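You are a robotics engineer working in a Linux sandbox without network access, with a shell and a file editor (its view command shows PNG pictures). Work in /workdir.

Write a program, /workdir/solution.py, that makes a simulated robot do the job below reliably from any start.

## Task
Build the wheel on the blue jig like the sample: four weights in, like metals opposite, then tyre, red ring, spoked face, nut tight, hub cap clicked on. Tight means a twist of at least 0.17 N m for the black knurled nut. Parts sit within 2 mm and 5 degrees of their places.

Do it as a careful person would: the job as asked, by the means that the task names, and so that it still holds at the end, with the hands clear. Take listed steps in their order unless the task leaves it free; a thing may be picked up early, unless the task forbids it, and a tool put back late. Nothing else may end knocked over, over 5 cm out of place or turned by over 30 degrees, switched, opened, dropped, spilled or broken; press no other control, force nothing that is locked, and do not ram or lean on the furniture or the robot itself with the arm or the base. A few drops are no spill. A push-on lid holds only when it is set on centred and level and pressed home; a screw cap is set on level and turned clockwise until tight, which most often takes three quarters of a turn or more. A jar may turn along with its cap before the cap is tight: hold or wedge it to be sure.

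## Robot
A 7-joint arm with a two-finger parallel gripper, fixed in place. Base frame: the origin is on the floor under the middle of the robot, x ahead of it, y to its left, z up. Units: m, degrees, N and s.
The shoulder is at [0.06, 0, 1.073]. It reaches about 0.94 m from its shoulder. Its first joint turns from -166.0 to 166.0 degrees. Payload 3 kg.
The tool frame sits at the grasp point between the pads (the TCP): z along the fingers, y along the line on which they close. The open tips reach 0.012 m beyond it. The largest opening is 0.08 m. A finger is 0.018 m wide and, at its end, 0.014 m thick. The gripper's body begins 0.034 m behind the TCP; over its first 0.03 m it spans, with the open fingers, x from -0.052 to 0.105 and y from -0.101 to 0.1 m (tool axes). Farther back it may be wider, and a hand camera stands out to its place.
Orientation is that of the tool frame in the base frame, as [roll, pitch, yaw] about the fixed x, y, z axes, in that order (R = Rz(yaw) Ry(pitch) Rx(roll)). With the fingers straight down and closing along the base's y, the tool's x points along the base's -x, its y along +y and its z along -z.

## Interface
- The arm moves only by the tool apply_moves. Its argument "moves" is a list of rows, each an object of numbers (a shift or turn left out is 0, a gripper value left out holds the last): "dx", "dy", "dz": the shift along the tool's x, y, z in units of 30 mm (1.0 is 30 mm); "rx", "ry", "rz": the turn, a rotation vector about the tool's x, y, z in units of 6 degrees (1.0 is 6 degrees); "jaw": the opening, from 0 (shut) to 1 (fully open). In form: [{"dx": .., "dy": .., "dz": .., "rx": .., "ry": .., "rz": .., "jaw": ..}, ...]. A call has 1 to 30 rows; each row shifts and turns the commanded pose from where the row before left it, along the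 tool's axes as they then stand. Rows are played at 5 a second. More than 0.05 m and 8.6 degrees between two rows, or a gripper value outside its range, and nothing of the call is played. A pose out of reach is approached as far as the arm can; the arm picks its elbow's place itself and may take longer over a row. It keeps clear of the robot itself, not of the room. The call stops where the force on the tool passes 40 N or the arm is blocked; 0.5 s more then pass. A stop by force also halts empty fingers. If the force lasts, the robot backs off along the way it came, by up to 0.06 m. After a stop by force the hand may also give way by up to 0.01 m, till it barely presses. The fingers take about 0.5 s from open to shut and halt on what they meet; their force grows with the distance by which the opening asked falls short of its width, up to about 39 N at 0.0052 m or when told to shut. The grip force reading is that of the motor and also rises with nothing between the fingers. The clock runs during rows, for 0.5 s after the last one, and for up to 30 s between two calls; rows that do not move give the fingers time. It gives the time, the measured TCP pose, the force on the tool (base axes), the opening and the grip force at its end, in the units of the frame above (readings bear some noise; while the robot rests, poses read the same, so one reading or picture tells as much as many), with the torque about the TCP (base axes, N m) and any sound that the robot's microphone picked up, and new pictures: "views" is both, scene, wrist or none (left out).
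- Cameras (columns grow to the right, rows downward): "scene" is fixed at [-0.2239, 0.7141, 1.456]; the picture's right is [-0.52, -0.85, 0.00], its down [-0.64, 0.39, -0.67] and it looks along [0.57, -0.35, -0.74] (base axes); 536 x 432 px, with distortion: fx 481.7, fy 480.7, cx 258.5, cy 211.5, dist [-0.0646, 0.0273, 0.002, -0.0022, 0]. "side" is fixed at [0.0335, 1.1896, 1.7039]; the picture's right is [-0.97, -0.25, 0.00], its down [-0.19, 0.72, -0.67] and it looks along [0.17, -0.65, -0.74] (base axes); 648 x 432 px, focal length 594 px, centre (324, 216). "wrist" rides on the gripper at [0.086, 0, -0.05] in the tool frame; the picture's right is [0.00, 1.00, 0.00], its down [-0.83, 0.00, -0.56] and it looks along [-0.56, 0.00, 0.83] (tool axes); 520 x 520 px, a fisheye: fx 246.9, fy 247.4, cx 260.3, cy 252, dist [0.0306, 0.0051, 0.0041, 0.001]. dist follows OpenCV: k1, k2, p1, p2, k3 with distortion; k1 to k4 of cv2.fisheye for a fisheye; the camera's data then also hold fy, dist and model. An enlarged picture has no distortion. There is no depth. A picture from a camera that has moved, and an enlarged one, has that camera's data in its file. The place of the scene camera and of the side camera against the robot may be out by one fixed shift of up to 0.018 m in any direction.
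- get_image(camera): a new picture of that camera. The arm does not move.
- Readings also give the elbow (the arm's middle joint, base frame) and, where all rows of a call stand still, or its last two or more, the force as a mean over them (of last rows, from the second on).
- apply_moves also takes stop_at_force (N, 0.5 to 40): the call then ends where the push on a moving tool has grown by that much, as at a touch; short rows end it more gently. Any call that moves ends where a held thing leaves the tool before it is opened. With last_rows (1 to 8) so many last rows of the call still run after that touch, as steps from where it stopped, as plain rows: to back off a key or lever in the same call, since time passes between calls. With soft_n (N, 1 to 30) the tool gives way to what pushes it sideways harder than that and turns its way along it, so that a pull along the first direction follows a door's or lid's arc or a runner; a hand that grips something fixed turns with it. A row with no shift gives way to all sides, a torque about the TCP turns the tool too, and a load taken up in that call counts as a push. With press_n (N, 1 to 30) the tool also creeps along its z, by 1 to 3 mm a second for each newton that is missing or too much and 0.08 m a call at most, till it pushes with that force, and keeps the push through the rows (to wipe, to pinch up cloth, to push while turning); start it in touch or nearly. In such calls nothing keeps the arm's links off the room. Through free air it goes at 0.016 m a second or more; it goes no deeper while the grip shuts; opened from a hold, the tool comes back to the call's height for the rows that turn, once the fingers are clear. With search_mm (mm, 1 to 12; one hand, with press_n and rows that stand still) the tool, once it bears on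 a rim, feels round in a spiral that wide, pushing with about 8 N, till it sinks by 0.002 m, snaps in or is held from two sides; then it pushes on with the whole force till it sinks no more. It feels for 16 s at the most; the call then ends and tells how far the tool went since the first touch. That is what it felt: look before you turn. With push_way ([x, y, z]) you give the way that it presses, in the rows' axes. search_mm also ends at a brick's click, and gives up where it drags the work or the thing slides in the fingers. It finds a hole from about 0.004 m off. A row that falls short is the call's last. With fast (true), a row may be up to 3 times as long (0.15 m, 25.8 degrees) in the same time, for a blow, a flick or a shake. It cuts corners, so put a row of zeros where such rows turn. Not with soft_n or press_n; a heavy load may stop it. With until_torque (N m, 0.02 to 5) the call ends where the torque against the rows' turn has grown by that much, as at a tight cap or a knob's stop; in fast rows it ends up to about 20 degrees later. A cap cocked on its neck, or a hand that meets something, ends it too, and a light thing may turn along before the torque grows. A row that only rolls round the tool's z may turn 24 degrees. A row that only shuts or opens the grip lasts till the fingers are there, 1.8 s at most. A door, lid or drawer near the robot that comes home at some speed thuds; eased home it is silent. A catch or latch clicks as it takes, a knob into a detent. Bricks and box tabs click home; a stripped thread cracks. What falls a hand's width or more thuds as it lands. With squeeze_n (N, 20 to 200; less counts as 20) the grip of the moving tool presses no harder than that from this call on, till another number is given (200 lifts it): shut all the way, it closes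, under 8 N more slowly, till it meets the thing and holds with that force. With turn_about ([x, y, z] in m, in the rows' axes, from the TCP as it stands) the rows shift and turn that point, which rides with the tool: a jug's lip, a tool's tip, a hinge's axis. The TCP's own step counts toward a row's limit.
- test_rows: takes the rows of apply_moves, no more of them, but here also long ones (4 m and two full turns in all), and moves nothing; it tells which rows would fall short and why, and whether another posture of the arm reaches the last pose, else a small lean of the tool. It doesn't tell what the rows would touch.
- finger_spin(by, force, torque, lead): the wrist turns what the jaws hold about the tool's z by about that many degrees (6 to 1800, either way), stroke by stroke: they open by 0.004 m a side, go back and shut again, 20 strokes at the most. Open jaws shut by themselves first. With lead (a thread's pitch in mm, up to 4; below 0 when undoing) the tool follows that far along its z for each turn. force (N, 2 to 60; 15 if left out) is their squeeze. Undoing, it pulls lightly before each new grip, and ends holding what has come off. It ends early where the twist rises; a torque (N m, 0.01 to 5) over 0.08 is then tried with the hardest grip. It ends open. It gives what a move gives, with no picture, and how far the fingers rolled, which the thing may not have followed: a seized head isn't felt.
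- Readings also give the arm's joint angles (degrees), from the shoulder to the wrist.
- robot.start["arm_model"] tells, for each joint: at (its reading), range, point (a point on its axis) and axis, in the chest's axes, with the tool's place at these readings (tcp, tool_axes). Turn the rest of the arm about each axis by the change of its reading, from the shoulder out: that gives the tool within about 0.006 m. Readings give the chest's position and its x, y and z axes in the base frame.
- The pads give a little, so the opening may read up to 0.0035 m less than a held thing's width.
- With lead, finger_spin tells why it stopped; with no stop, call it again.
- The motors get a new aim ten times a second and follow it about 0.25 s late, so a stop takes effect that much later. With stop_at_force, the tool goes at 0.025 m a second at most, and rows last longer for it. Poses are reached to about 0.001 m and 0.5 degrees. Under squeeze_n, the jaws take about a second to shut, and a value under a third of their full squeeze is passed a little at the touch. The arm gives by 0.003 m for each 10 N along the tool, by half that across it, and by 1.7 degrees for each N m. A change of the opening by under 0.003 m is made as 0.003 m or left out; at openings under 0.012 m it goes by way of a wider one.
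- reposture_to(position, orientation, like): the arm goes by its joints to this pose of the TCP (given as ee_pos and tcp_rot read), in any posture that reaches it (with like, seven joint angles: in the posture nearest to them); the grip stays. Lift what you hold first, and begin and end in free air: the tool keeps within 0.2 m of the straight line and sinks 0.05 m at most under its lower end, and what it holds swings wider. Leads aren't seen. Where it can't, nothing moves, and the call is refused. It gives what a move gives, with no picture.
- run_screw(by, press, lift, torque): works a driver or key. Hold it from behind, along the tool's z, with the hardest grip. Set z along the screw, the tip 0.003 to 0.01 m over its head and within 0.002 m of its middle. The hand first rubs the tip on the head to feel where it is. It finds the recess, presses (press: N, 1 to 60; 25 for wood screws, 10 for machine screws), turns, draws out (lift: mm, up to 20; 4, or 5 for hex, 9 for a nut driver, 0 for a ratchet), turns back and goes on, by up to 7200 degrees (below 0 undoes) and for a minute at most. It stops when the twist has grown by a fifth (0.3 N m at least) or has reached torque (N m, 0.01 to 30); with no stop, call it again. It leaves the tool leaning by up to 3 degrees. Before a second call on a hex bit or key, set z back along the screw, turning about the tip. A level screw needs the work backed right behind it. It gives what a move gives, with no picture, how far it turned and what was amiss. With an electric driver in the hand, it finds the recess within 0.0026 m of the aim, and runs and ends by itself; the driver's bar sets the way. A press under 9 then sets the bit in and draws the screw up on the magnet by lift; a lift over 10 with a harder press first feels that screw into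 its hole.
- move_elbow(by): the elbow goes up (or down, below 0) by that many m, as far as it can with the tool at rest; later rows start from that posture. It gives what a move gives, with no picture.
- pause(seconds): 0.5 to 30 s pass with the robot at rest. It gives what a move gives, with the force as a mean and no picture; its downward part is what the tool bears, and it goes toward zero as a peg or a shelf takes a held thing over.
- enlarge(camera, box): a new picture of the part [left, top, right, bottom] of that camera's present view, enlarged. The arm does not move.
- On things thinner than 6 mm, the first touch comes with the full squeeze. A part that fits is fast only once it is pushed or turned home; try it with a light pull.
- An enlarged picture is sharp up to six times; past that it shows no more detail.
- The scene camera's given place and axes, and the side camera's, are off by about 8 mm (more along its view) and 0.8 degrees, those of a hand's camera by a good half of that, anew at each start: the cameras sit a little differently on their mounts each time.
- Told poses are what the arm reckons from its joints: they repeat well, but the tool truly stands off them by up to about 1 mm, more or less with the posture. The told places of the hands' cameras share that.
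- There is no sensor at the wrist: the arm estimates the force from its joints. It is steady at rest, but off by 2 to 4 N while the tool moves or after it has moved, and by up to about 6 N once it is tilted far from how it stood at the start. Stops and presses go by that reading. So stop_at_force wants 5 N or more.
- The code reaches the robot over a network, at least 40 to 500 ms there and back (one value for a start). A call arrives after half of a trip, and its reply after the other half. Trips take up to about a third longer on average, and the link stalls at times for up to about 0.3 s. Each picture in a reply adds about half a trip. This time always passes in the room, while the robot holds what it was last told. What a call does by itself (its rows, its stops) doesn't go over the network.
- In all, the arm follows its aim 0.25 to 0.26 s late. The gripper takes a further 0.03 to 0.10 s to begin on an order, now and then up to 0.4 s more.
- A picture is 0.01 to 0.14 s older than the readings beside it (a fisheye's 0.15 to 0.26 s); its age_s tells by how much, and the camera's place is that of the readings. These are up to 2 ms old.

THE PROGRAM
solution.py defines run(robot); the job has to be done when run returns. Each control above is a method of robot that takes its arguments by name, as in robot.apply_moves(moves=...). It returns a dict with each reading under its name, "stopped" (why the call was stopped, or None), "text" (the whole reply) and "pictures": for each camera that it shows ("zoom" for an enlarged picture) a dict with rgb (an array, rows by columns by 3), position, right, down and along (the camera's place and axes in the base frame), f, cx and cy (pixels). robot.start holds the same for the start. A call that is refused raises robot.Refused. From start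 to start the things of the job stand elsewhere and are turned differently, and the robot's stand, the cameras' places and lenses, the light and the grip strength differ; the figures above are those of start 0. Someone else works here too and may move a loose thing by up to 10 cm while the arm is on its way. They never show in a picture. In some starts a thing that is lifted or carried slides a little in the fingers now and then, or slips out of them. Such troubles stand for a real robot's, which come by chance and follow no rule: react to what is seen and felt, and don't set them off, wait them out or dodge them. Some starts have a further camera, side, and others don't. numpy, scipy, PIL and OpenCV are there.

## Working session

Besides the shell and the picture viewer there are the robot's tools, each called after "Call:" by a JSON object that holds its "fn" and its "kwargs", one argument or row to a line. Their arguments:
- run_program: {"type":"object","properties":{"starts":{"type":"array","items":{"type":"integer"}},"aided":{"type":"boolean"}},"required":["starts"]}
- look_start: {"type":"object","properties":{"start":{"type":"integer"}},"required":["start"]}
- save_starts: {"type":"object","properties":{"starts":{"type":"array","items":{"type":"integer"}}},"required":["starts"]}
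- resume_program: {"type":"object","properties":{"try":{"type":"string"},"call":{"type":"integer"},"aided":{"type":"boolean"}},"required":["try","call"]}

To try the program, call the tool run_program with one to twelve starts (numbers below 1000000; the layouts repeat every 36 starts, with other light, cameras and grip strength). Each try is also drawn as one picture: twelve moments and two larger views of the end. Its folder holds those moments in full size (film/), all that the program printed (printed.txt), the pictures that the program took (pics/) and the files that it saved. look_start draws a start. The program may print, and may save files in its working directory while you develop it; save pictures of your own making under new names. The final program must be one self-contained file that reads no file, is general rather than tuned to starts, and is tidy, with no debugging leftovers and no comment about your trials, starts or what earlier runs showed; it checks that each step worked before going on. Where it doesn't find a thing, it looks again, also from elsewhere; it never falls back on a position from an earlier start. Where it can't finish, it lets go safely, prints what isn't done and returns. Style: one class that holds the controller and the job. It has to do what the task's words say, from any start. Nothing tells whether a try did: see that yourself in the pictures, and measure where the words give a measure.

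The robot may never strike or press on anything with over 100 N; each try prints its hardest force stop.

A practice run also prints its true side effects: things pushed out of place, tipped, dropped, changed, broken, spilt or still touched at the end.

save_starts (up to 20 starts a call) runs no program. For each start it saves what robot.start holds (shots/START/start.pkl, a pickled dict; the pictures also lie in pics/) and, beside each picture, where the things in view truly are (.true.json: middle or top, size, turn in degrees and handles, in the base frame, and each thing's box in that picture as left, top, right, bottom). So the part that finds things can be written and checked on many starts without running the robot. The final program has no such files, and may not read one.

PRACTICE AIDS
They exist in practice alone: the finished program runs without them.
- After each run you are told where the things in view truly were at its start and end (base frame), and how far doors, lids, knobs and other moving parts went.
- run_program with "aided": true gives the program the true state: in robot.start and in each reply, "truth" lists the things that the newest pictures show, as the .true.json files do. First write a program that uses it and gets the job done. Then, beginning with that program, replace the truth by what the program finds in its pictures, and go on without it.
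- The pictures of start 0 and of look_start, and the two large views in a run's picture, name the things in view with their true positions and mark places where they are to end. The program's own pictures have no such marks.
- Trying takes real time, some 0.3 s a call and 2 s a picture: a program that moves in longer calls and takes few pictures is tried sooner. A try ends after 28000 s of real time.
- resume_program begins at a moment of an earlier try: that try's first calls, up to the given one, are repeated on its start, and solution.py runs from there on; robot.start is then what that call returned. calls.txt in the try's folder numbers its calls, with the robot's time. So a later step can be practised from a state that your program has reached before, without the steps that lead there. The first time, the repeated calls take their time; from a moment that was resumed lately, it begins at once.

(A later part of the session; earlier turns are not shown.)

```bash
cd /workdir && cat mk.sh && wc -l src/* && cat src/a_geo.py
```

```text
#!/bin/sh
case "$1" in run) z="src/z_run.py";; "") z="src/z_dev.py";; *) z="src/z_dev.py src/z_$1.py";; esac
cat src/a_geo.py src/b_vis.py src/c_map.py src/d_plan.py src/e_job.py $z > solution.py
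python3 -m pyflakes solution.py 2>/dev/null; python3 -c "import ast;ast.parse(open('solution.py').read())"
   223 src/a_geo.py
   227 src/b_vis.py
   162 src/c_map.py
    91 src/d1.py
    10 src/d2.py
   121 src/d_plan.py
    51 src/dev.py
   665 src/e_job.py
   111 src/geo.py
    18 src/x_exp.py
   122 src/z_dev.py
    29 src/z_drop.py
    89 src/z_exp.py
    27 src/z_flip.py
     4 src/z_run.py
    48 src/z_slip.py
  1998 total
from collections import namedtuple
from itertools import groupby, product, takewhile
from types import SimpleNamespace

import cv2
import numpy as np
from scipy.optimize import least_squares
from scipy.spatial.transform import Rotation

MM = 0.001
UP = np.array([0.0, 0.0, 1.0])
BENCH = 0.75

# The arm: its shoulder and the lengths that decide its reach.
SHOULDER = np.array([0.06, 0.0, 1.073])
UPPER_ARM, FOREARM, WRIST_OFFSET, HAND_LENGTH = 0.3266, 0.3928, 0.088, 0.207

Pose = namedtuple("Pose", "at axes")
View = namedtuple("View", "picture at axes")
Grip = namedtuple("Grip", "pose width held cost")
Shape = namedtuple("Shape", "circles walls solid radius height")


# ---------------------------------------------------------------- geometry

def ramp(x, zero, one):
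    return np.clip((x - zero) / (one - zero), 0.0, 1.0)


def unit(v):
    return v / np.linalg.norm(v, axis=-1, keepdims=True)


def heading(degrees):
    a = np.radians(degrees)
    return np.stack([np.cos(a), np.sin(a), np.zeros_like(a)], -1)


def azimuth(v):
    return np.degrees(np.arctan2(v[..., 1], v[..., 0]))


def apart(a, b):
    """The distance between two places, seen from above."""
    return np.linalg.norm((a - b)[..., :2], axis=-1)


def turn(vector):
    """The rotation matrix of a rotation vector in degrees."""
    return Rotation.from_rotvec(np.asarray(vector, float), degrees=True).as_matrix()


def turn_between(a, b):
    """The rotation vector, in degrees along a's own axes, that takes the axes a to b."""
    return Rotation.from_matrix(a.T @ b).as_rotvec(degrees=True)


def upright(at, spin=0.0):
    return Pose(np.asarray(at, float), turn(spin * UP))


def tilt(pose):
    return np.degrees(np.arccos(np.clip(pose.axes[..., 2, 2], -1.0, 1.0)))


def compose(a, b):
    return Pose(a.at + (a.axes @ b.at[..., None])[..., 0], a.axes @ b.axes)


def inverse(a):
    return Pose(-a.at @ a.axes, a.axes.T)


def stacked(poses):
    """Many poses as one Pose of arrays."""
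    return Pose(*map(np.array, zip(*poses)))


def pick(poses, index):
    return Pose(poses.at[index], poses.axes[index])


def lifted(pose, by):
    return Pose(pose.at + by * UP, pose.axes)


def backed(tool, by):
    """The tool drawn back from a grip: upward, but along its pads."""
    return Pose(tool.at + by * unit(UP - tool.axes[2, 1] * tool.axes[:, 1]), tool.axes)


def nudged(pose, step):
    """The pose shifted by step[:3] mm and turned by step[3:] degrees along its own axes."""
    return compose(pose, Pose(np.asarray(step[:3]) * MM, turn(step[3:])))


def bearing(p):
    return azimuth(p - SHOULDER)


def polar(angle, radius, z):
    return np.r_[(SHOULDER + radius * heading(angle))[:2], z]


def hand_axes(yaw, lean=0.0):
    """Fingers down, the camera's side toward yaw, the finger tips leaning that way."""
    return Rotation.from_euler("ZYX", [yaw, -lean, 180.0], degrees=True).as_matrix()


def yaw_and_lean(axes):
    yaw = np.arctan2(axes[..., 0, 1], -axes[..., 1, 1])
    return np.degrees(yaw), np.degrees(np.arctan2(axes[..., 2, 0], -axes[..., 2, 2]))


def swing(tool):
    """The hand's yaw as the last joint feels it: 180 has the camera on the robot's side."""
    return (yaw_and_lean(tool.axes)[0] - bearing(tool.at) - 46.0) % 360.0 + 46.0


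def spare_reach(tool):
    """How much farther the arm could stretch with the tool at this pose."""
    fingers = tool.axes[..., 2]
    flange = tool.at - HAND_LENGTH * fingers - SHOULDER
    across = np.linalg.norm(np.cross(flange, fingers), axis=-1)
    return UPPER_ARM + FOREARM - np.hypot(across - WRIST_OFFSET, (flange * fingers).sum(-1))


def within_reach(tool):
    """The pose, drawn in toward the robot until the arm can take it."""
    while spare_reach(tool) < 4 * MM and apart(tool.at, SHOULDER) > 0.4:
        tool = Pose(tool.at - MM * heading(bearing(tool.at)), tool.axes)
    return tool


# ---------------------------------------------------------------- the parts

def turned(*outlines, holes=(), spokes=(), ragged=np.inf):
    """A round part from its (radius, height) outlines in mm; spokes and edges past `ragged` aren't fitted."""
    solid = np.zeros((800, 600), np.uint8)
    circles, walls = list(holes), []
    for outline in (*outlines, *spokes):
        mirrored = [(r or -1, z) for r, z in outline]
        cv2.fillPoly(solid, [np.int32(np.round(np.array(mirrored) * 10)) + (0, 10)], 1)
    for outline in outlines:
        circles += [(0, 0, r, z) for r, z in outline if 0 < r < ragged]
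        walls += [(r, low, high) for (r, low), (same, high) in zip(outline, outline[1:])
                  if r == same and high > low + 2 and r < ragged]
    radius, height = np.concatenate(outlines).max(0) * MM
    return Shape(circles, walls, cv2.erode(solid, np.ones((3, 3))) > 0, radius, height)


POCKET_CIRCLE = 16.0
BARREL = turned([(0, 3), (29, 3), (29, 10), (24, 10), (24, 28), (23, 29), (7, 29), (7, 45), (4, 45),
                 (4, 65), (3, 66), (0, 66)],
                holes=[(*POCKET_CIRCLE * heading(a)[:2], 6.3, 29) for a in (0, 90, 180, 270)])
WEIGHT = turned([(0, 0), (5, 0), (6, 1), (6, 25), (5, 26), (0, 26)])
TYRE = turned([(25.8, 0), (42, 0), (44, 2), (44, 34), (42, 36), (25.8, 36), (24.3, 34.5), (24.3, 1.5)], ragged=40)
RING = turned([(21, 0), (23.8, 0), (23.8, 3.5), (29, 3.5), (29, 7.3), (28.4, 8), (21.6, 8), (21, 7.3)])
FACE = turned([(19, 0), (20.6, 0), (20.6, 3.7), (25, 3.7), (25, 8), (24.2, 9), (19, 9)],
              [(4.4, 0), (10, 0), (10, 8.6), (9.6, 9), (4.4, 9)], spokes=[[(9, 2), (20, 2), (20, 6), (9, 6)]])
NUT = turned([(4.3, 0), (12, 0), (12, 10), (7, 10), (7, 13.1), (6.6, 13.5), (4.3, 13.5)])
CAP = turned([(0, 0), (9.2, 0), (10, 1), (10, 9.5), (8.5, 11), (0, 11)])
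FOOT = BENCH + 16 * MM
TOP_OF_BARREL = upright(29 * MM * UP)
HERE = upright(np.zeros(3))

# In mm. Over the barrel's foot: where a part's underside meets the wheel, is let go and ends.
# On the part: from what height to what height the pads hold it, how far beside its axis, and its width there.
Kind = namedtuple("Kind", "name shape entry release seat tip top side width")
KINDS = {
    "tyre": Kind("tyre", TYRE, 29.0, 20.0, 10.0, 25.0, 36.0, 35.0, 25.0),
    "ring": Kind("red ring", RING, 46.0, 44.0, 42.2, 3.0, 8.0, 0.0, 58.0),
    "face": Kind("spoked face", FACE, 66.0, 48.3, 45.7, 3.0, 8.5, 0.0, 50.0),
    "nut": Kind("nut", NUT, 66.0, 62.0, 54.6, 2.2, 10.0, 0.0, 24.5),
    "cap": Kind("hub cap", CAP, 68.1, 67.5, 64.6, 3.0, 9.5, 0.0, 20.0),
    "brass": Kind("brass weight", WEIGHT, 29.0, 22.5, 15.0, 16.0, 26.0, 0.0, 12.0),
    "steel": Kind("steel weight", WEIGHT, 29.0, 22.5, 15.0, 16.0, 26.0, 0.0, 12.0),
}
ORDER = [("brass", POCKET_CIRCLE, 0), ("brass", -POCKET_CIRCLE, 0),
         ("steel", 0, POCKET_CIRCLE), ("steel", 0, -POCKET_CIRCLE),
         ("tyre", 0, 0), ("ring", 0, 0), ("face", 0, 0), ("nut", 0, 0), ("cap", 0, 0)]
THREAD_PITCH = 1.25
STROKE_STEP = 8
NUT_OPENING = 32 * MM
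TIGHT = 0.17
SEEN_WELL = 0.36


def is_small(shape):
    return shape.radius < 15 * MM


def middle(shape, pose):
    return pose.at + pose.axes[:, 2] * shape.height / 2


def centred(shape, place, axes):
    """The pose of a part with its middle at a place."""
    return Pose(place - axes[:, 2] * shape.height / 2, axes)


def resting_place(shape, pose):
    """The point under a part's middle, level with its lowest edge."""
    lowest = min(z * pose.axes[2, 2] - r * np.hypot(*pose.axes[2, :2]) for _, _, r, z in shape.circles)
    return np.r_[middle(shape, pose)[:2], pose.at[2] + lowest * MM]


def resting(shape, tipped):
    """The pose of a part that rests on the origin, tipped by some degrees: 90 lies, 180 is upside down."""
    pose = Pose(np.zeros(3), turn((0, tipped, 0)))
    return Pose(-resting_place(shape, pose), pose.axes)


def levelled(shape, pose, place):
    """A part set down at a place, in the stable posture nearest to its pose."""
    return compose(upright(place, azimuth(pose.axes[:, 2])), resting(shape, 90 * round(tilt(pose) / 90)))


def every_way(shape):
    """The axes that a dropped part may come to rest with."""
    steepest = 90 if shape is WEIGHT else 180 if is_small(shape) else 36
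    return [turn(tipped * heading(way)) for tipped in range(0, steepest + 1, 15 if is_small(shape) else 9)
            for way in np.linspace(0, 360, 1 + int(22 * np.sin(np.radians(tipped))), endpoint=False)]
```

```bash
cd /workdir && cat src/b_vis.py
```

```text
# ---------------------------------------------------------------- pictures

def view_of(picture, mount=np.zeros(6)):
    """A picture with its camera's pose, corrected by the error of the camera's mount."""
    told = Rotation.from_matrix(np.stack([picture[k] for k in ("right", "down", "along")], 1))
    return View(picture, *nudged(Pose(np.asarray(picture["position"]), told.as_matrix()), mount))


def project(view, points):
    lens = view.picture
    q = (points - view.at) @ view.axes
    k = lens.get("dist")
    if lens.get("model") == "fisheye":
        r = np.hypot(q[..., 0], q[..., 1]) + 1e-9
        t = np.arctan2(r, q[..., 2])
        s = t * t
        xy = q[..., :2] * (t * (1 + s * (k[0] + s * (k[1] + s * (k[2] + s * k[3])))) / r)[..., None]
    else:
        xy = q[..., :2] / np.maximum(q[..., 2:], 1e-6)
        if k is not None:
            s = np.minimum((xy * xy).sum(-1, keepdims=True), 1.0)
            xy = xy * (1 + s * (k[0] + s * k[1]))
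    return (lens["cx"], lens["cy"]) + xy * (lens["f"], lens.get("fy", lens["f"]))


def in_frame(view, pixels):
    height, width = view.picture["rgb"].shape[:2]
    return ((pixels > 3) & (pixels < (width - 4, height - 4))).all(-1)


def sample(image, pixels):
    """The image's values at a two-dimensional array of pixels."""
    return cv2.remap(image, np.float32(pixels), None, cv2.INTER_LINEAR)


def is_inside(shape, pose, points):
    q = (points - pose.at) @ pose.axes / (0.1 * MM)
    rows = np.clip(np.int32(q[..., 2] + 10.5), 0, shape.solid.shape[0] - 1)
    columns = np.minimum(np.int32(np.hypot(q[..., 0], q[..., 1]) + 0.5), shape.solid.shape[1] - 1)
    return shape.solid[rows, columns]


def finger_thickness(z):
    """In mm, at z mm along the tool."""
    return np.interp(-z, (-12, 6, 24, 34), (14, 15.5, 26, 26))


def is_finger(tool, opening, points):
    x, y, z = np.moveaxis((points - tool.at) @ tool.axes / MM, -1, 0)
    depth = np.abs(y) - opening / MM / 2
    return (np.abs(x) < 10) & (z < 13) & (depth > 0.3) & (depth < finger_thickness(z) + 1)


def edges_of(shape, eye):
    """Points on a shape's edges and on its outline as seen from `eye`, and the edges' directions."""
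    points, ways = [], []
    for x, y, r, z in shape.circles:
        angles = np.linspace(0, 360, int(30 + 2.5 * r), endpoint=False)
        points.append((x, y, z) + r * heading(angles))
        ways.append(heading(angles + 90))
    for r, low, high in shape.walls:
        half = np.degrees(np.arccos(min(r * MM / np.hypot(*eye[:2]), 1.0)))
        heights = np.arange(low + 0.7, high - 0.5, 1.0)[:, None]
        for angle in azimuth(eye) + np.array([-half, half]):
            points.append(r * heading(angle) + heights * UP)
            ways.append(np.ones_like(heights) * UP)
    return np.concatenate(points) * MM, np.concatenate(ways)


def visible_edges(view, group, pose, is_screen):
    """The edges that show of a group of (shape, pose within the group), in the group's axes."""
    points, ways = [], []
    for shape, place in group:
        whole = compose(pose, place)
        on, along = edges_of(shape, (view.at - whole.at) @ whole.axes)
        points.append(place.at + on @ place.axes.T)
        ways.append(along @ place.axes.T)
    points, ways = np.concatenate(points), np.concatenate(ways)
    world = pose.at + points @ pose.axes.T
    steps = np.r_[np.arange(0.4, 6, 0.4), np.arange(6, 75, 1.0)] * MM
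    sights = unit(view.at - world)
    rays = world[:, None] + sights[:, None] * steps[:, None]
    hidden = is_screen(rays) | (np.abs((sights * (ways @ pose.axes.T)).sum(1, keepdims=True)) > 0.95)
    for shape, place in group:
        hidden |= is_inside(shape, compose(pose, place), rays)
    shown = ~hidden.any(1) & in_frame(view, project(view, world))
    return points[shown], ways[shown]


def edge_pixels(view, pose, points, ways):
    """Where edge points lie in the picture, and the normals of their edges there."""
    pixels = project(view, pose.at + points @ pose.axes.T)
    ahead = unit(project(view, pose.at + (points + 0.1 * MM * ways) @ pose.axes.T) - pixels)
    return pixels, ahead[:, ::-1] * (1, -1)


def slopes(rgb, blur):
    """The colour gradients along the columns and rows, and the strength from which one counts."""
    soft = cv2.GaussianBlur(np.float32(rgb), (0, 0), blur)
    across, down = (cv2.Sobel(soft, cv2.CV_32F, *way, scale=0.125) for way in ((1, 0), (0, 1)))
    return across, down, (1.2 + 0.022 * soft.mean(-1)) / np.sqrt(blur)


def best_shift(field, pixels, normals, reach):
    """The shift in the picture that lays the most model edges on like-directed picture edges."""
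    steps = np.arange(-int(reach / 2), int(reach / 2) + 1) * 2
    shifts = np.stack(np.meshgrid(steps, steps), -1).reshape(-1, 2)
    shifts = shifts[np.hypot(*shifts.T) <= reach]
    doubled = np.stack([normals[:, 0] ** 2 - normals[:, 1] ** 2, 2 * normals.prod(1)], -1)
    scores = np.concatenate([(sample(field, block[:, None] + pixels) * doubled).sum((1, 2))
                             for block in np.array_split(shifts, len(shifts) // 4000 + 1)])
    return shifts[scores.argmax()], scores.max() / (len(pixels) + 20)


def snap(gradients, pixels, normals, window):
    """For each edge point: how far along its normal the picture's edge lies, and how sure it is."""
    offsets = np.arange(-window - 1, window + 1.1, 0.5)
    across, down, floor = (sample(g, pixels[:, None] + normals[:, None] * offsets[:, None]) for g in gradients)
    nx, ny = normals[:, 0, None, None], normals[:, 1, None, None]
    strength = np.linalg.norm(across * nx + down * ny, axis=-1)
    askew = np.linalg.norm(across * ny - down * nx, axis=-1)
    sure = np.clip(strength ** 2 - 3 * askew ** 2, 0, None) / (strength ** 2 + floor ** 2 + 1e-6)
    before, at, after = strength[:, :-2], strength[:, 1:-1], strength[:, 2:]
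    peaks = (at >= before) & (at > after)
    merit = peaks * sure[:, 1:-1] * np.exp(-0.5 * (offsets[1:-1] / window) ** 2)
    best = np.arange(len(pixels)), merit.argmax(1)
    bend = np.maximum(2 * at[best] - before[best] - after[best], 1e-6)
    fine = np.clip(0.25 * (after[best] - before[best]) / bend, -0.25, 0.25)
    return offsets[1:-1][best[1]] + fine, (peaks * sure[:, 1:-1])[best]


def fit_pose(view, group, guesses, spread, reach, is_screen):
    """Lays a group's edges on the picture. Returns its pose and the share of its edges found.

    The search runs `reach` mm round each guess; `spread` tells how free the pose is along and
    about its own axes (mm, degrees); `is_screen` tells which points lie in something else.
    """
    rgb, spread = view.picture["rgb"], np.maximum(spread, 1e-3)
    across, down, floor = slopes(rgb, 2.0)
    field = np.stack([(across ** 2 - down ** 2).sum(-1), 2 * (across * down).sum(-1)], -1)
    field /= ((across ** 2 + down ** 2).sum(-1) + floor ** 2)[..., None]
    scale = view.picture["f"] * MM / np.linalg.norm(guesses[0].at - view.at)
    ranked = []
    for guess in guesses:
        points, ways = visible_edges(view, group, guess, is_screen)
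        if len(points) >= 15:
            pixels, normals = edge_pixels(view, guess, points, ways)
            ranked.append((*best_shift(field, pixels, normals, reach * scale), guess, points, ways))
    gradients, found = slopes(rgb, 1.0), [(guesses[0], 0.0)]
    for shift, _, guess, points, ways in sorted(ranked, key=lambda entry: -entry[1])[:3]:
        step = np.zeros(6)
        for window in (0, 6, 5, 4, 3, 2, 2, 1.5):
            pose = nudged(guess, step)
            if window in (6, 3):
                points, ways = visible_edges(view, group, pose, is_screen)
                if len(points) < 15:
                    break
            pixels, normals = edge_pixels(view, pose, points, ways)
            offsets, sure = snap(gradients, pixels, normals, window) if window else (normals @ shift, 1.0)
            moved = [edge_pixels(view, nudged(guess, step + d), points, ways)[0] for d in 0.01 * np.eye(6)]
            jacobian = 100 * ((moved - pixels) * normals).sum(-1).T * spread
            change = np.zeros(6)
            for _ in range(6):
                misses = (offsets - jacobian @ change) / (0.4 * window or np.inf)
                weighted = jacobian.T * sure / (1 + misses ** 2) ** 2 * 100 / len(points)
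                change = np.linalg.solve(weighted @ jacobian + np.eye(6), weighted @ offsets - step / spread)
            step = step + change * spread
        else:
            found.append((nudged(guess, step), float((sure * (np.abs(offsets) < 1.2)).mean())))
    return max(found, key=lambda entry: entry[1])


def fit_twice(looks, shape, guesses, reach):
    """The pose of a part that a look from the side and one from above agree on, or None."""
    poses, planes, top = [], [], upright(shape.height * UP)
    for view, is_screen in looks:
        pose, quality = fit_pose(view, [(shape, HERE)], poses or guesses, (3, 3, 2, 3, 3, 0), reach, is_screen)
        if quality < 0.35:
            return None
        poses.append(pose)
        sight = unit(compose(pose, top).at - view.at)
        planes.append(np.eye(3) - np.outer(sight, sight))
    feet = np.concatenate([plane @ compose(pose, top).at for plane, pose in zip(planes, poses)])
    point, misses, *_ = np.linalg.lstsq(np.concatenate(planes), feet, rcond=None)
    return compose(Pose(point, poses[0].axes), inverse(top)) if misses.sum() < (1.5 * MM) ** 2 else None


def changed_spot(befores, afters, foot, size):
    """Where on the wheel a thing of some size has appeared between two sets of views, and how clearly."""
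    steps, hub, score = np.arange(-46, 47, 2), foot + 0.03 * UP, 1.0
    grid = foot + MM * np.stack(np.meshgrid(steps, steps, steps + 40), -1).reshape(len(steps), -1, 3)
    for before, after in zip(befores, afters):
        old, new = (np.log(cv2.GaussianBlur(np.float32(view.picture["rgb"]), (0, 0), 1) + 15) for view in (before, after))
        old = np.roll(old, np.int32(np.round(project(after, hub) - project(before, hub))), (1, 0))
        old += np.median(new - old, (0, 1))
        change = np.maximum(new - cv2.dilate(old, np.ones((5, 5))), cv2.erode(old, np.ones((5, 5))) - new).max(-1)
        blur = 0.8 * size * after.picture["f"] / np.linalg.norm(hub - after.at)
        score = score * sample(cv2.GaussianBlur(np.float32(ramp(change, 0.05, 0.15)), (0, 0), blur), project(after, grid))
    return grid[np.unravel_index(score.argmax(), score.shape)], float(np.sqrt(score.max()))


def fit_mount(sightings):
    """The camera's mount error that makes sightings (told view, pose seen) of one upright thing agree."""
    def misses(x):
        thing, rows = upright(x[6:9] * MM, x[9]), [x[:6] / (4, 4, 10, 1, 1, 1), [(x[8] - FOOT / MM) / 0.5]]
        for view, pose in sightings:
            camera = Pose(view.at, view.axes)
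            seen = compose(nudged(camera, x[:6]), compose(inverse(camera), pose))
            twist = turn_between(thing.axes, seen.axes)
            twist[2] = (twist[2] + 45) % 90 - 45
            rows += [(compose(seen, TOP_OF_BARREL).at - compose(thing, TOP_OF_BARREL).at) / (0.3 * MM), twist / 0.15]
        return np.concatenate(rows)

    first = sightings[0][1]
    x = least_squares(misses, np.r_[np.zeros(6), first.at / MM, azimuth(first.axes[:, 0])], loss="soft_l1")
    return x.x[:6], upright(x.x[6:9] * MM, x.x[9]), float(np.abs(x.fun[7:]).max())


def settled(view, shape, pose):
    """A fitted pose set level, and slid along the line of sight onto the bench if it is that near."""
    place = resting_place(shape, pose)
    if abs(place[2] - BENCH) < 2.2 * MM:
        sight = place + min(shape.height, 2 * shape.radius) * UP - view.at
        place = place + sight / sight[2] * (BENCH - place[2])
    return levelled(shape, pose, place)
```

```bash
cd /workdir && cat src/c_map.py src/d_plan.py
```

```text
# ---------------------------------------------------------------- the bench from above

WOOD, DARK, GREY, RED, GOLD, DULL, SEEN = range(7)
LEVELS = np.array([9, 16, 24, 34, 46, 60, 80, 110, 160]) * MM
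MAP_CELL = 3 * MM

# How each part looks from above: heights to look at, and bands (inner and outer radius, colour).
LOOKS = {
    "tyre": ((36,), [(28, 41, DARK), (0, 22, DULL), (54, 62, WOOD)]),
    "ring": ((8,), [(22.5, 27.5, RED), (0, 16, DULL), (33, 38, WOOD)]),
    "face": ((9,), [(20, 24, GREY), (6, 9, GREY), (30, 35, WOOD)]),
    "nut": ((10,), [(5, 11, DARK), (17, 21, WOOD)]),
    "cap": ((11,), [(0, 8.5, GOLD), (16, 20, WOOD)]),
    "brass": ((27, 9), [(0, 4, GOLD), (15, 19, WOOD)]),
    "steel": ((27, 9), [(0, 4, GREY), (15, 19, WOOD)]),
}


def tints(rgb, blur, usable=True):
    """How red, blue and light each pixel is, on a log scale that is balanced on the bench's wood."""
    logs = np.log(cv2.GaussianBlur(np.float32(rgb), (0, 0), blur) + 4)
    red, blue, light = logs[..., 0] - logs[..., 1], logs[..., 2] - logs[..., 1], logs[..., 1]
    brown = usable & (red > 0.15) & (blue < -0.15)
    if brown.sum() < 2000:
        return red, blue, light - 4.5
    return red - np.median(red[brown]) + 0.28, blue - np.median(blue[brown]) - 0.33, light - np.median(light[brown])


def woodness(red, blue):
    return np.float32(ramp(np.abs(red - 0.27), 0.22, 0.15) * ramp(np.abs(blue + 0.33), 0.28, 0.2))


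def shine_of(view, metal):
    """For each pixel: how far it looks like an upward face of that metal. Upright faces mirror the bench."""
    red, blue, light = tints(view.picture["rgb"], 1.5)
    if metal == "brass":
        return np.float32(ramp(blue, -0.45, -0.65) * ramp(red, 0.55, 0.45))
    return np.float32(ramp(blue, -0.24, -0.12) * ramp(blue, 0.4, 0.25) * ramp(red, 0.22, 0.14) * ramp(light, -1.2, -0.8))


def lying_blob(view, shine, place, reach):
    """The pose of a lying weight within `reach` mm that best fills a shining patch on the wood, and how well."""
    centre, shine = place + 9 * MM * UP, shine[::4, ::4]
    pixel, scale = project(view, centre) / 4, view.picture["f"] * MM / 4 / np.linalg.norm(centre - view.at)
    rows, columns = np.indices(shine.shape)
    half, fits = int(19 * scale), []
    for spin in range(0, 180, 5):
        normals = np.array([turn(angle * heading(spin)) @ UP for angle in range(-90, 91, 6)])
        sight = unit(view.at - centre)
        bright = normals[(normals @ sight > 0) & (2 * normals @ sight * normals[:, 2] > sight[2] - 0.2)]
        corners = np.concatenate([place + 6 * MM * (UP + bright) + end * MM * heading(spin) for end in (-12.5, 12.5)])
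        outline = cv2.convexHull(np.float32(project(view, corners) / 4 - pixel + half))
        inside = cv2.fillConvexPoly(np.zeros((2 * half + 1,) * 2, np.float32), np.int32(outline * 16), 1, shift=4)
        band = cv2.dilate(inside, np.ones((int(3 * scale) * 2 + 1,) * 2)) - inside
        scores = cv2.filter2D(shine, -1, inside / inside.sum() - 1.5 * band / band.sum())
        scores[np.hypot(columns - pixel[0], rows - pixel[1]) > reach * scale] = -1
        fits.append((float(scores.max()), spin, *np.unravel_index(scores.argmax(), scores.shape)))
    fill, spin, row, column = max(fits)
    ray = view.axes @ np.array([4 * column - view.picture["cx"], 4 * row - view.picture["cy"], view.picture["f"]])
    place = view.at + ray / ray[2] * (centre - view.at)[2] - 9 * MM * UP
    surround = place + (heading(np.arange(0, 360, 6)) * (20, 12, 0)) @ turn(spin * UP).T * MM
    on_wood = sample(woodness(*tints(view.picture["rgb"], 1.5)[:2]), project(view, surround)[None]).mean()
    return compose(upright(place, spin), resting(WEIGHT, 90)), ramp(fill, 0.3, 0.6) * ramp(on_wood, 0.25, 0.45)


def fit_loose(view, key, place, reach, is_screen):
    """The pose of a loose part within `reach` mm of a place, and how well it fits the picture."""
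    group = [(KINDS[key].shape, HERE)]
    guesses = [upright(place), upright(place + 4 * MM * UP)]
    pose, quality = fit_pose(view, group, guesses, (10, 10, 3, 1, 1, 0), reach, is_screen)
    if KINDS[key].shape is not WEIGHT:
        return pose, quality
    shine = shine_of(view, key)
    top = pose.at + WEIGHT.height * UP + 3 * MM * heading(np.arange(0, 360, 15))
    quality *= ramp(sample(shine, project(view, top)[None]).mean(), 0.2, 0.6)
    if quality > 0.6:
        return pose, quality
    guess, fill = lying_blob(view, shine, place, reach + 8)
    lying, edges = fit_pose(view, group, [guess], (0.3, 1, 2, 3, 0.3, 0), 1, is_screen)
    return max((pose, quality), (lying, fill * (0.3 + 0.6 * edges)), key=lambda fit: fit[1])


def colour_classes(view):
    """For each pixel of a wrist picture: how far it is wood, dark, grey, red, gold, dull and usable."""
    rows, columns = np.indices(view.picture["rgb"].shape[:2])
    usable = (rows < 322) & (np.hypot(rows - view.picture["cy"], columns - view.picture["cx"]) < 250)
    red, blue, light = tints(view.picture["rgb"], 0.6, usable)
    neutral = ramp(blue, -0.17, -0.08) * ramp(red, 0.2, 0.1) * ramp(blue, 0.35, 0.2)
    wood = woodness(red, blue)
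    dark = ramp(light, -0.3, -0.55) * ramp(blue, -0.26, -0.14)
    gold = ramp(blue - 0.25 * light, -0.55, -0.7) * ramp(red, 0.45, 0.35)
    hole = ramp(cv2.morphologyEx(light, cv2.MORPH_BLACKHAT, np.ones((19, 19))), 0.5, 0.7)
    classes = wood * (1 - hole), dark, neutral * ramp(light, -0.45, -0.2), ramp(red, 0.6, 0.85), gold
    dull = np.maximum(wood, ramp(light, -0.3, -0.55))
    return np.float32(np.stack([*classes, dull, np.ones_like(dull)], -1) * usable[..., None])


def grid_under(views, cell, margin):
    places = np.array([view.at[:2] for view in views])
    xs, ys = (np.arange(low - margin, high + margin, cell) for low, high in zip(places.min(0), places.max(0)))
    return np.stack(np.meshgrid(xs, ys, [BENCH]), -1)[:, :, 0]


def mosaic(views, colours, grid, height, sharpness):
    """The colour classes on a level plane, steep and near views counting the most."""
    total = np.zeros(grid.shape[:2] + (SEEN + 1,), np.float32)
    for view, classes in zip(views, colours):
        near = np.ix_(np.abs(grid[:, 0, 1] - view.at[1]) < 0.3, np.abs(grid[0, :, 0] - view.at[0]) < 0.3)
        points = grid[near] + height * UP
        steep = unit(view.at - points)[..., 2:]
        total[near] += sample(classes, project(view, points)) * steep ** sharpness
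    return total / (total[..., SEEN:] + 0.01 * 0.7 ** sharpness)


def candidates(views, kinds):
    """For each kind of part: (score, place) of the spots that look like it, the best first."""
    colours, cell, found = [colour_classes(view) for view in views], 1.25, {}
    grid = grid_under(views, cell * MM, 0.2)
    for kind in kinds:
        heights, bands = LOOKS[kind]
        best = 0.0
        for height in heights:
            plane, score = mosaic(views, colours, grid, height * MM, 10), 1.0 if height == heights[0] else 0.85
            for inner, outer, colour in bands:
                radii = np.hypot(*np.indices((2 * int(outer / cell) + 1,) * 2) - int(outer / cell)) * cell
                band = np.float32((radii >= inner) & (radii <= outer))
                share = cv2.filter2D(plane[..., colour], -1, band / band.sum())
                score = score * (ramp(share, 0.15, 0.75) if colour == WOOD else share)
            best = np.maximum(best, cv2.GaussianBlur(np.float32(score), (0, 0), 1.0))
        peaks = (best > 0.12) & (best == cv2.dilate(best, np.ones((29, 29)))) & (apart(grid, SHOULDER) < 0.93)
        found[kind] = sorted(zip(best[peaks], grid[peaks]), key=lambda entry: -entry[0])
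    return found


def bench_map(views, known):
    """Where the bench is, and how high things on it may stand: what no view sees wood through.

    The (place, radius) discs of known things are left out.
    """
    colours = [colour_classes(view) for view in views]
    grid = grid_under(views, MAP_CELL, 0.25)
    ground = mosaic(views, colours, grid, 0.0, 6)
    wood = cv2.morphologyEx(np.uint8(ground[..., WOOD] > 0.6), cv2.MORPH_OPEN, np.ones((5, 5)))
    labels = cv2.connectedComponents(wood)[1]
    largest = np.uint8(labels == 1 + np.bincount(labels.ravel(), minlength=2)[1:].argmax())
    bench = np.zeros_like(wood)
    if largest.any():
        cv2.fillConvexPoly(bench, cv2.convexHull(cv2.findNonZero(largest)), 1)
    bench = cv2.erode(bench & (ground[..., SEEN] > 0.9), np.ones((5, 5))) > 0
    standing = bench & (mosaic(views, colours, grid, LEVELS[0], 10)[..., WOOD] < 0.45)
    for place, radius in known:
        standing &= apart(grid, place) > radius
    heights = np.float32(standing * LEVELS[1])
    for level, above in zip(LEVELS[1:], LEVELS[2:]):
        standing &= mosaic(views, colours, grid, level, 2)[..., WOOD] < 0.15
        heights[standing] = above
    # Thin, shiny rims hardly show, so what stands high is taken to be a little wider.
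    skyline = cv2.dilate(np.minimum(heights, 0.08), np.ones((11, 11)))
    return SimpleNamespace(grid=grid, heights=heights, skyline=skyline, rims=np.minimum(skyline, 0.046),
                           room=room_round(heights > 0), elbow_room=room_round((heights > 0) | ~bench))


def bluest_spot(views):
    """The place within reach that the most views show as a blue patch, and how clearly."""
    steps = np.arange(-1, 1, 4 * MM)
    grid = np.stack(np.meshgrid(steps + SHOULDER[0], steps, [BENCH + 8 * MM]), -1)[:, :, 0]
    votes = np.zeros(grid.shape[:2], np.float32)
    for view in views:
        red, green, blue = np.float32(sample(view.picture["rgb"], project(view, grid))).transpose(2, 0, 1)
        votes += (blue > 1.9 * red + 10) & (blue > 1.25 * green) & ((grid - view.at) @ view.axes[:, 2] > 0)
    votes = cv2.GaussianBlur(votes, (0, 0), 8) * (apart(grid, SHOULDER) < 0.92)
    best = np.unravel_index(votes.argmax(), votes.shape)
    return grid[best], float(votes[best])


def map_values(bench, layer, points):
    """A layer of the bench map under some points."""
    cells = np.int32(np.round((points[..., :2] - bench.grid[0, 0, :2]) / MAP_CELL))
    cells = np.clip(cells, 0, np.array(layer.shape[::-1]) - 1)
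    return layer[cells[..., 1], cells[..., 0]]


def room_round(mask):
    """For each cell of the bench map, how far the nearest cell of the mask is."""
    return cv2.distanceTransform(np.uint8(~mask), cv2.DIST_L2, 5).clip(0, 1000) * MAP_CELL


# ---------------------------------------------------------------- the hand's shape and its grips

def finger_points(opening, play=0.0):
    """Points on the fingers, in the tool's axes, taking in a further opening by `play`."""
    outline = list(product((-9, 9), np.linspace(0, 1, 6))) + list(product((-4.5, 0, 4.5), (0, 1)))
    rings = [(x, share, z) for z in (*range(12, -14, -2), -17, -22, -28) for x, share in outline]
    x, share, z = np.transpose(rings + list(product((-4.5, 0, 4.5), (0.33, 0.67), (12,))))
    y = opening / MM / 2 + share * (finger_thickness(z) + play / MM / 2)
    return MM * np.r_[np.c_[x, y, z], np.c_[x, -y, z]]


BODY = MM * np.array(
    [(x, y, z) for y in range(-100, 101, 10) for x, z in ((-18, -34), (0, -34), (18, -34), (-30, -50),
                                                          (30, -50), (-32, -90), (32, -90))]
    + [(x, y, z) for y in (-16, 0, 16) for x, z in ((-38, -45), (-52, -45), (-52, -70), (55, -65),
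                                                    (75, -62), (88, -56), (99, -52), (105, -62))]
    + [(*(50 * heading(a)[:2]), z) for a in range(0, 360, 30) for z in (-110, -150)])


LEANS = (0, 10, 17, 24, 28, 32, 36, 40, -15, -24, -30, -35, -40)
BLOCKED = 1000.0


def lowest_edge(lean):
    """Where the finger tips' lowest edge lies from the TCP, with the hand at yaw 0."""
    return hand_axes(0, lean) @ np.array([-9 * np.sign(lean), 0, 12]) * MM


def grip_on(kind, posture, yaw, lean, x, y, tip):
    """The grip on a part in some posture with the TCP over x, y and the finger tips at height `tip` (mm)."""
    tool = Pose(np.array([x, y, tip]) * MM - lowest_edge(lean)[2] * UP, hand_axes(yaw, lean))
    pose = compose(inverse(posture), tool)
    wall = (np.linspace(0, kind.top, 100)[:, None] * MM * UP - pose.at) @ pose.axes / MM
    held = kind.top * np.mean((np.abs(wall[:, 0]) < 9) & (wall[:, 2] < 12))
    lost = max(1 - held / (kind.top - kind.tip), 0)
    awkward = (lean / 12) ** 2 + max(-lean / 12, 0) + (x / 4) ** 2
    cost = awkward * (1 if posture is HERE else 0.2) + (lost / 0.3) ** 2
    return Grip(pose, kind.shape.height / MM if yaw % 180 else kind.width, held, cost if lost < 0.63 else BLOCKED)


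def standing_grips(kind, shallow):
    shifts = (0, -2.5, 2.5, -4.5, 4.5) if kind.shape is WEIGHT else (0,)
    raises = (0, 0.25, 0.5) if shallow else (0,)
    return [grip_on(kind, HERE, 0, lean, shift, side, kind.tip + raised * (kind.top - kind.tip))
            for lean, shift, side, raised in product(LEANS, shifts, {kind.side, -kind.side}, raises)]


def fallen_grips(kind):
    """Grips on a small part that lies or is upside down; those that lean far can turn it by a quarter."""
    lying, height = resting(kind.shape, 90), kind.shape.height / MM
    across = product((0, 180), (0, 20, 35, 45, 50, 57, -26, -31, -39), (0, 16 - height / 2, height / 2 - 16), (0,))
    by_the_ends = product((90, 270), (0, 20, 35), (0,), (0, -4.5, 4.5))
    return ([grip_on(kind, lying, *way, 1.5) for way in (*across, *by_the_ends)]
            + [grip_on(kind, resting(kind.shape, 180), 0, lean, 0, 0, 3) for lean in (0, 17, 30, 36)])


def all_round(places, step=6, postures=(HERE,)):
    """The poses of a part in some postures at some places, turned all the way round in steps."""
    return stacked(compose(upright(place, spin), posture)
                   for place, spin, posture in product(np.atleast_2d(places), range(0, 360, step), postures))


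def posts_of(shape, pose):
    """Upright cylinders (x, y, radius, top) that take in a part."""
    if tilt(pose) > 10:
        centres = pose.at + np.outer((0.15, 0.5, 0.85), shape.height * pose.axes[:, 2])
        return [(x, y, shape.radius + MM, z + shape.radius) for x, y, z in centres]
    steps = {BARREL.height: [(44, -6), (37, 6), (29, 10), (24, 29), (7, 45), (4, 66)],
             TYRE.height: [(48, 36)], NUT.height: [(12.3, 10), (7, 13.5)]}
    posts = [(*pose.at[:2], r * MM, pose.at[2] + z * MM)
             for r, z in steps.get(shape.height, [(shape.radius / MM, shape.height / MM)])]
    if shape is BARREL:
        corners = pose.at + 40 * MM * heading(np.arange(45, 360, 90)) @ pose.axes.T
        posts += [(x, y, 17 * MM, z - 6 * MM) for x, y, z in corners]
    return posts


def clearance(points, posts):
    """For each row of points: how far it stays from all posts, as far as that is under a centimetre."""
    gaps = np.full(len(points), 0.01)
    low, high = points.min((0, 1)) - 0.01, points.max((0, 1)) + 0.01
    for x, y, radius, top in posts:
        if top > low[2] and low[0] - radius < x < high[0] + radius and low[1] - radius < y < high[1] + radius:
            beside = np.hypot(points[..., 0] - x, points[..., 1] - y) - radius
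            gaps = np.minimum(gaps, np.maximum(beside, points[..., 2] - top).min(1))
    return gaps


def can_reach(tools):
    fingers = tools.axes[..., 2]
    outward = np.degrees(np.arctan2((fingers * heading(bearing(tools.at))).sum(-1), -fingers[..., 2]))
    return ((spare_reach(tools) > 0) & (np.abs(swing(tools) - 225) < 153)
            & (outward < np.minimum(46, 80 * apart(tools.at, SHOULDER) - 12))
            & (fingers[..., 2] < -0.45) & (np.abs(tools.axes[..., 2, 1]) < 0.6))
```

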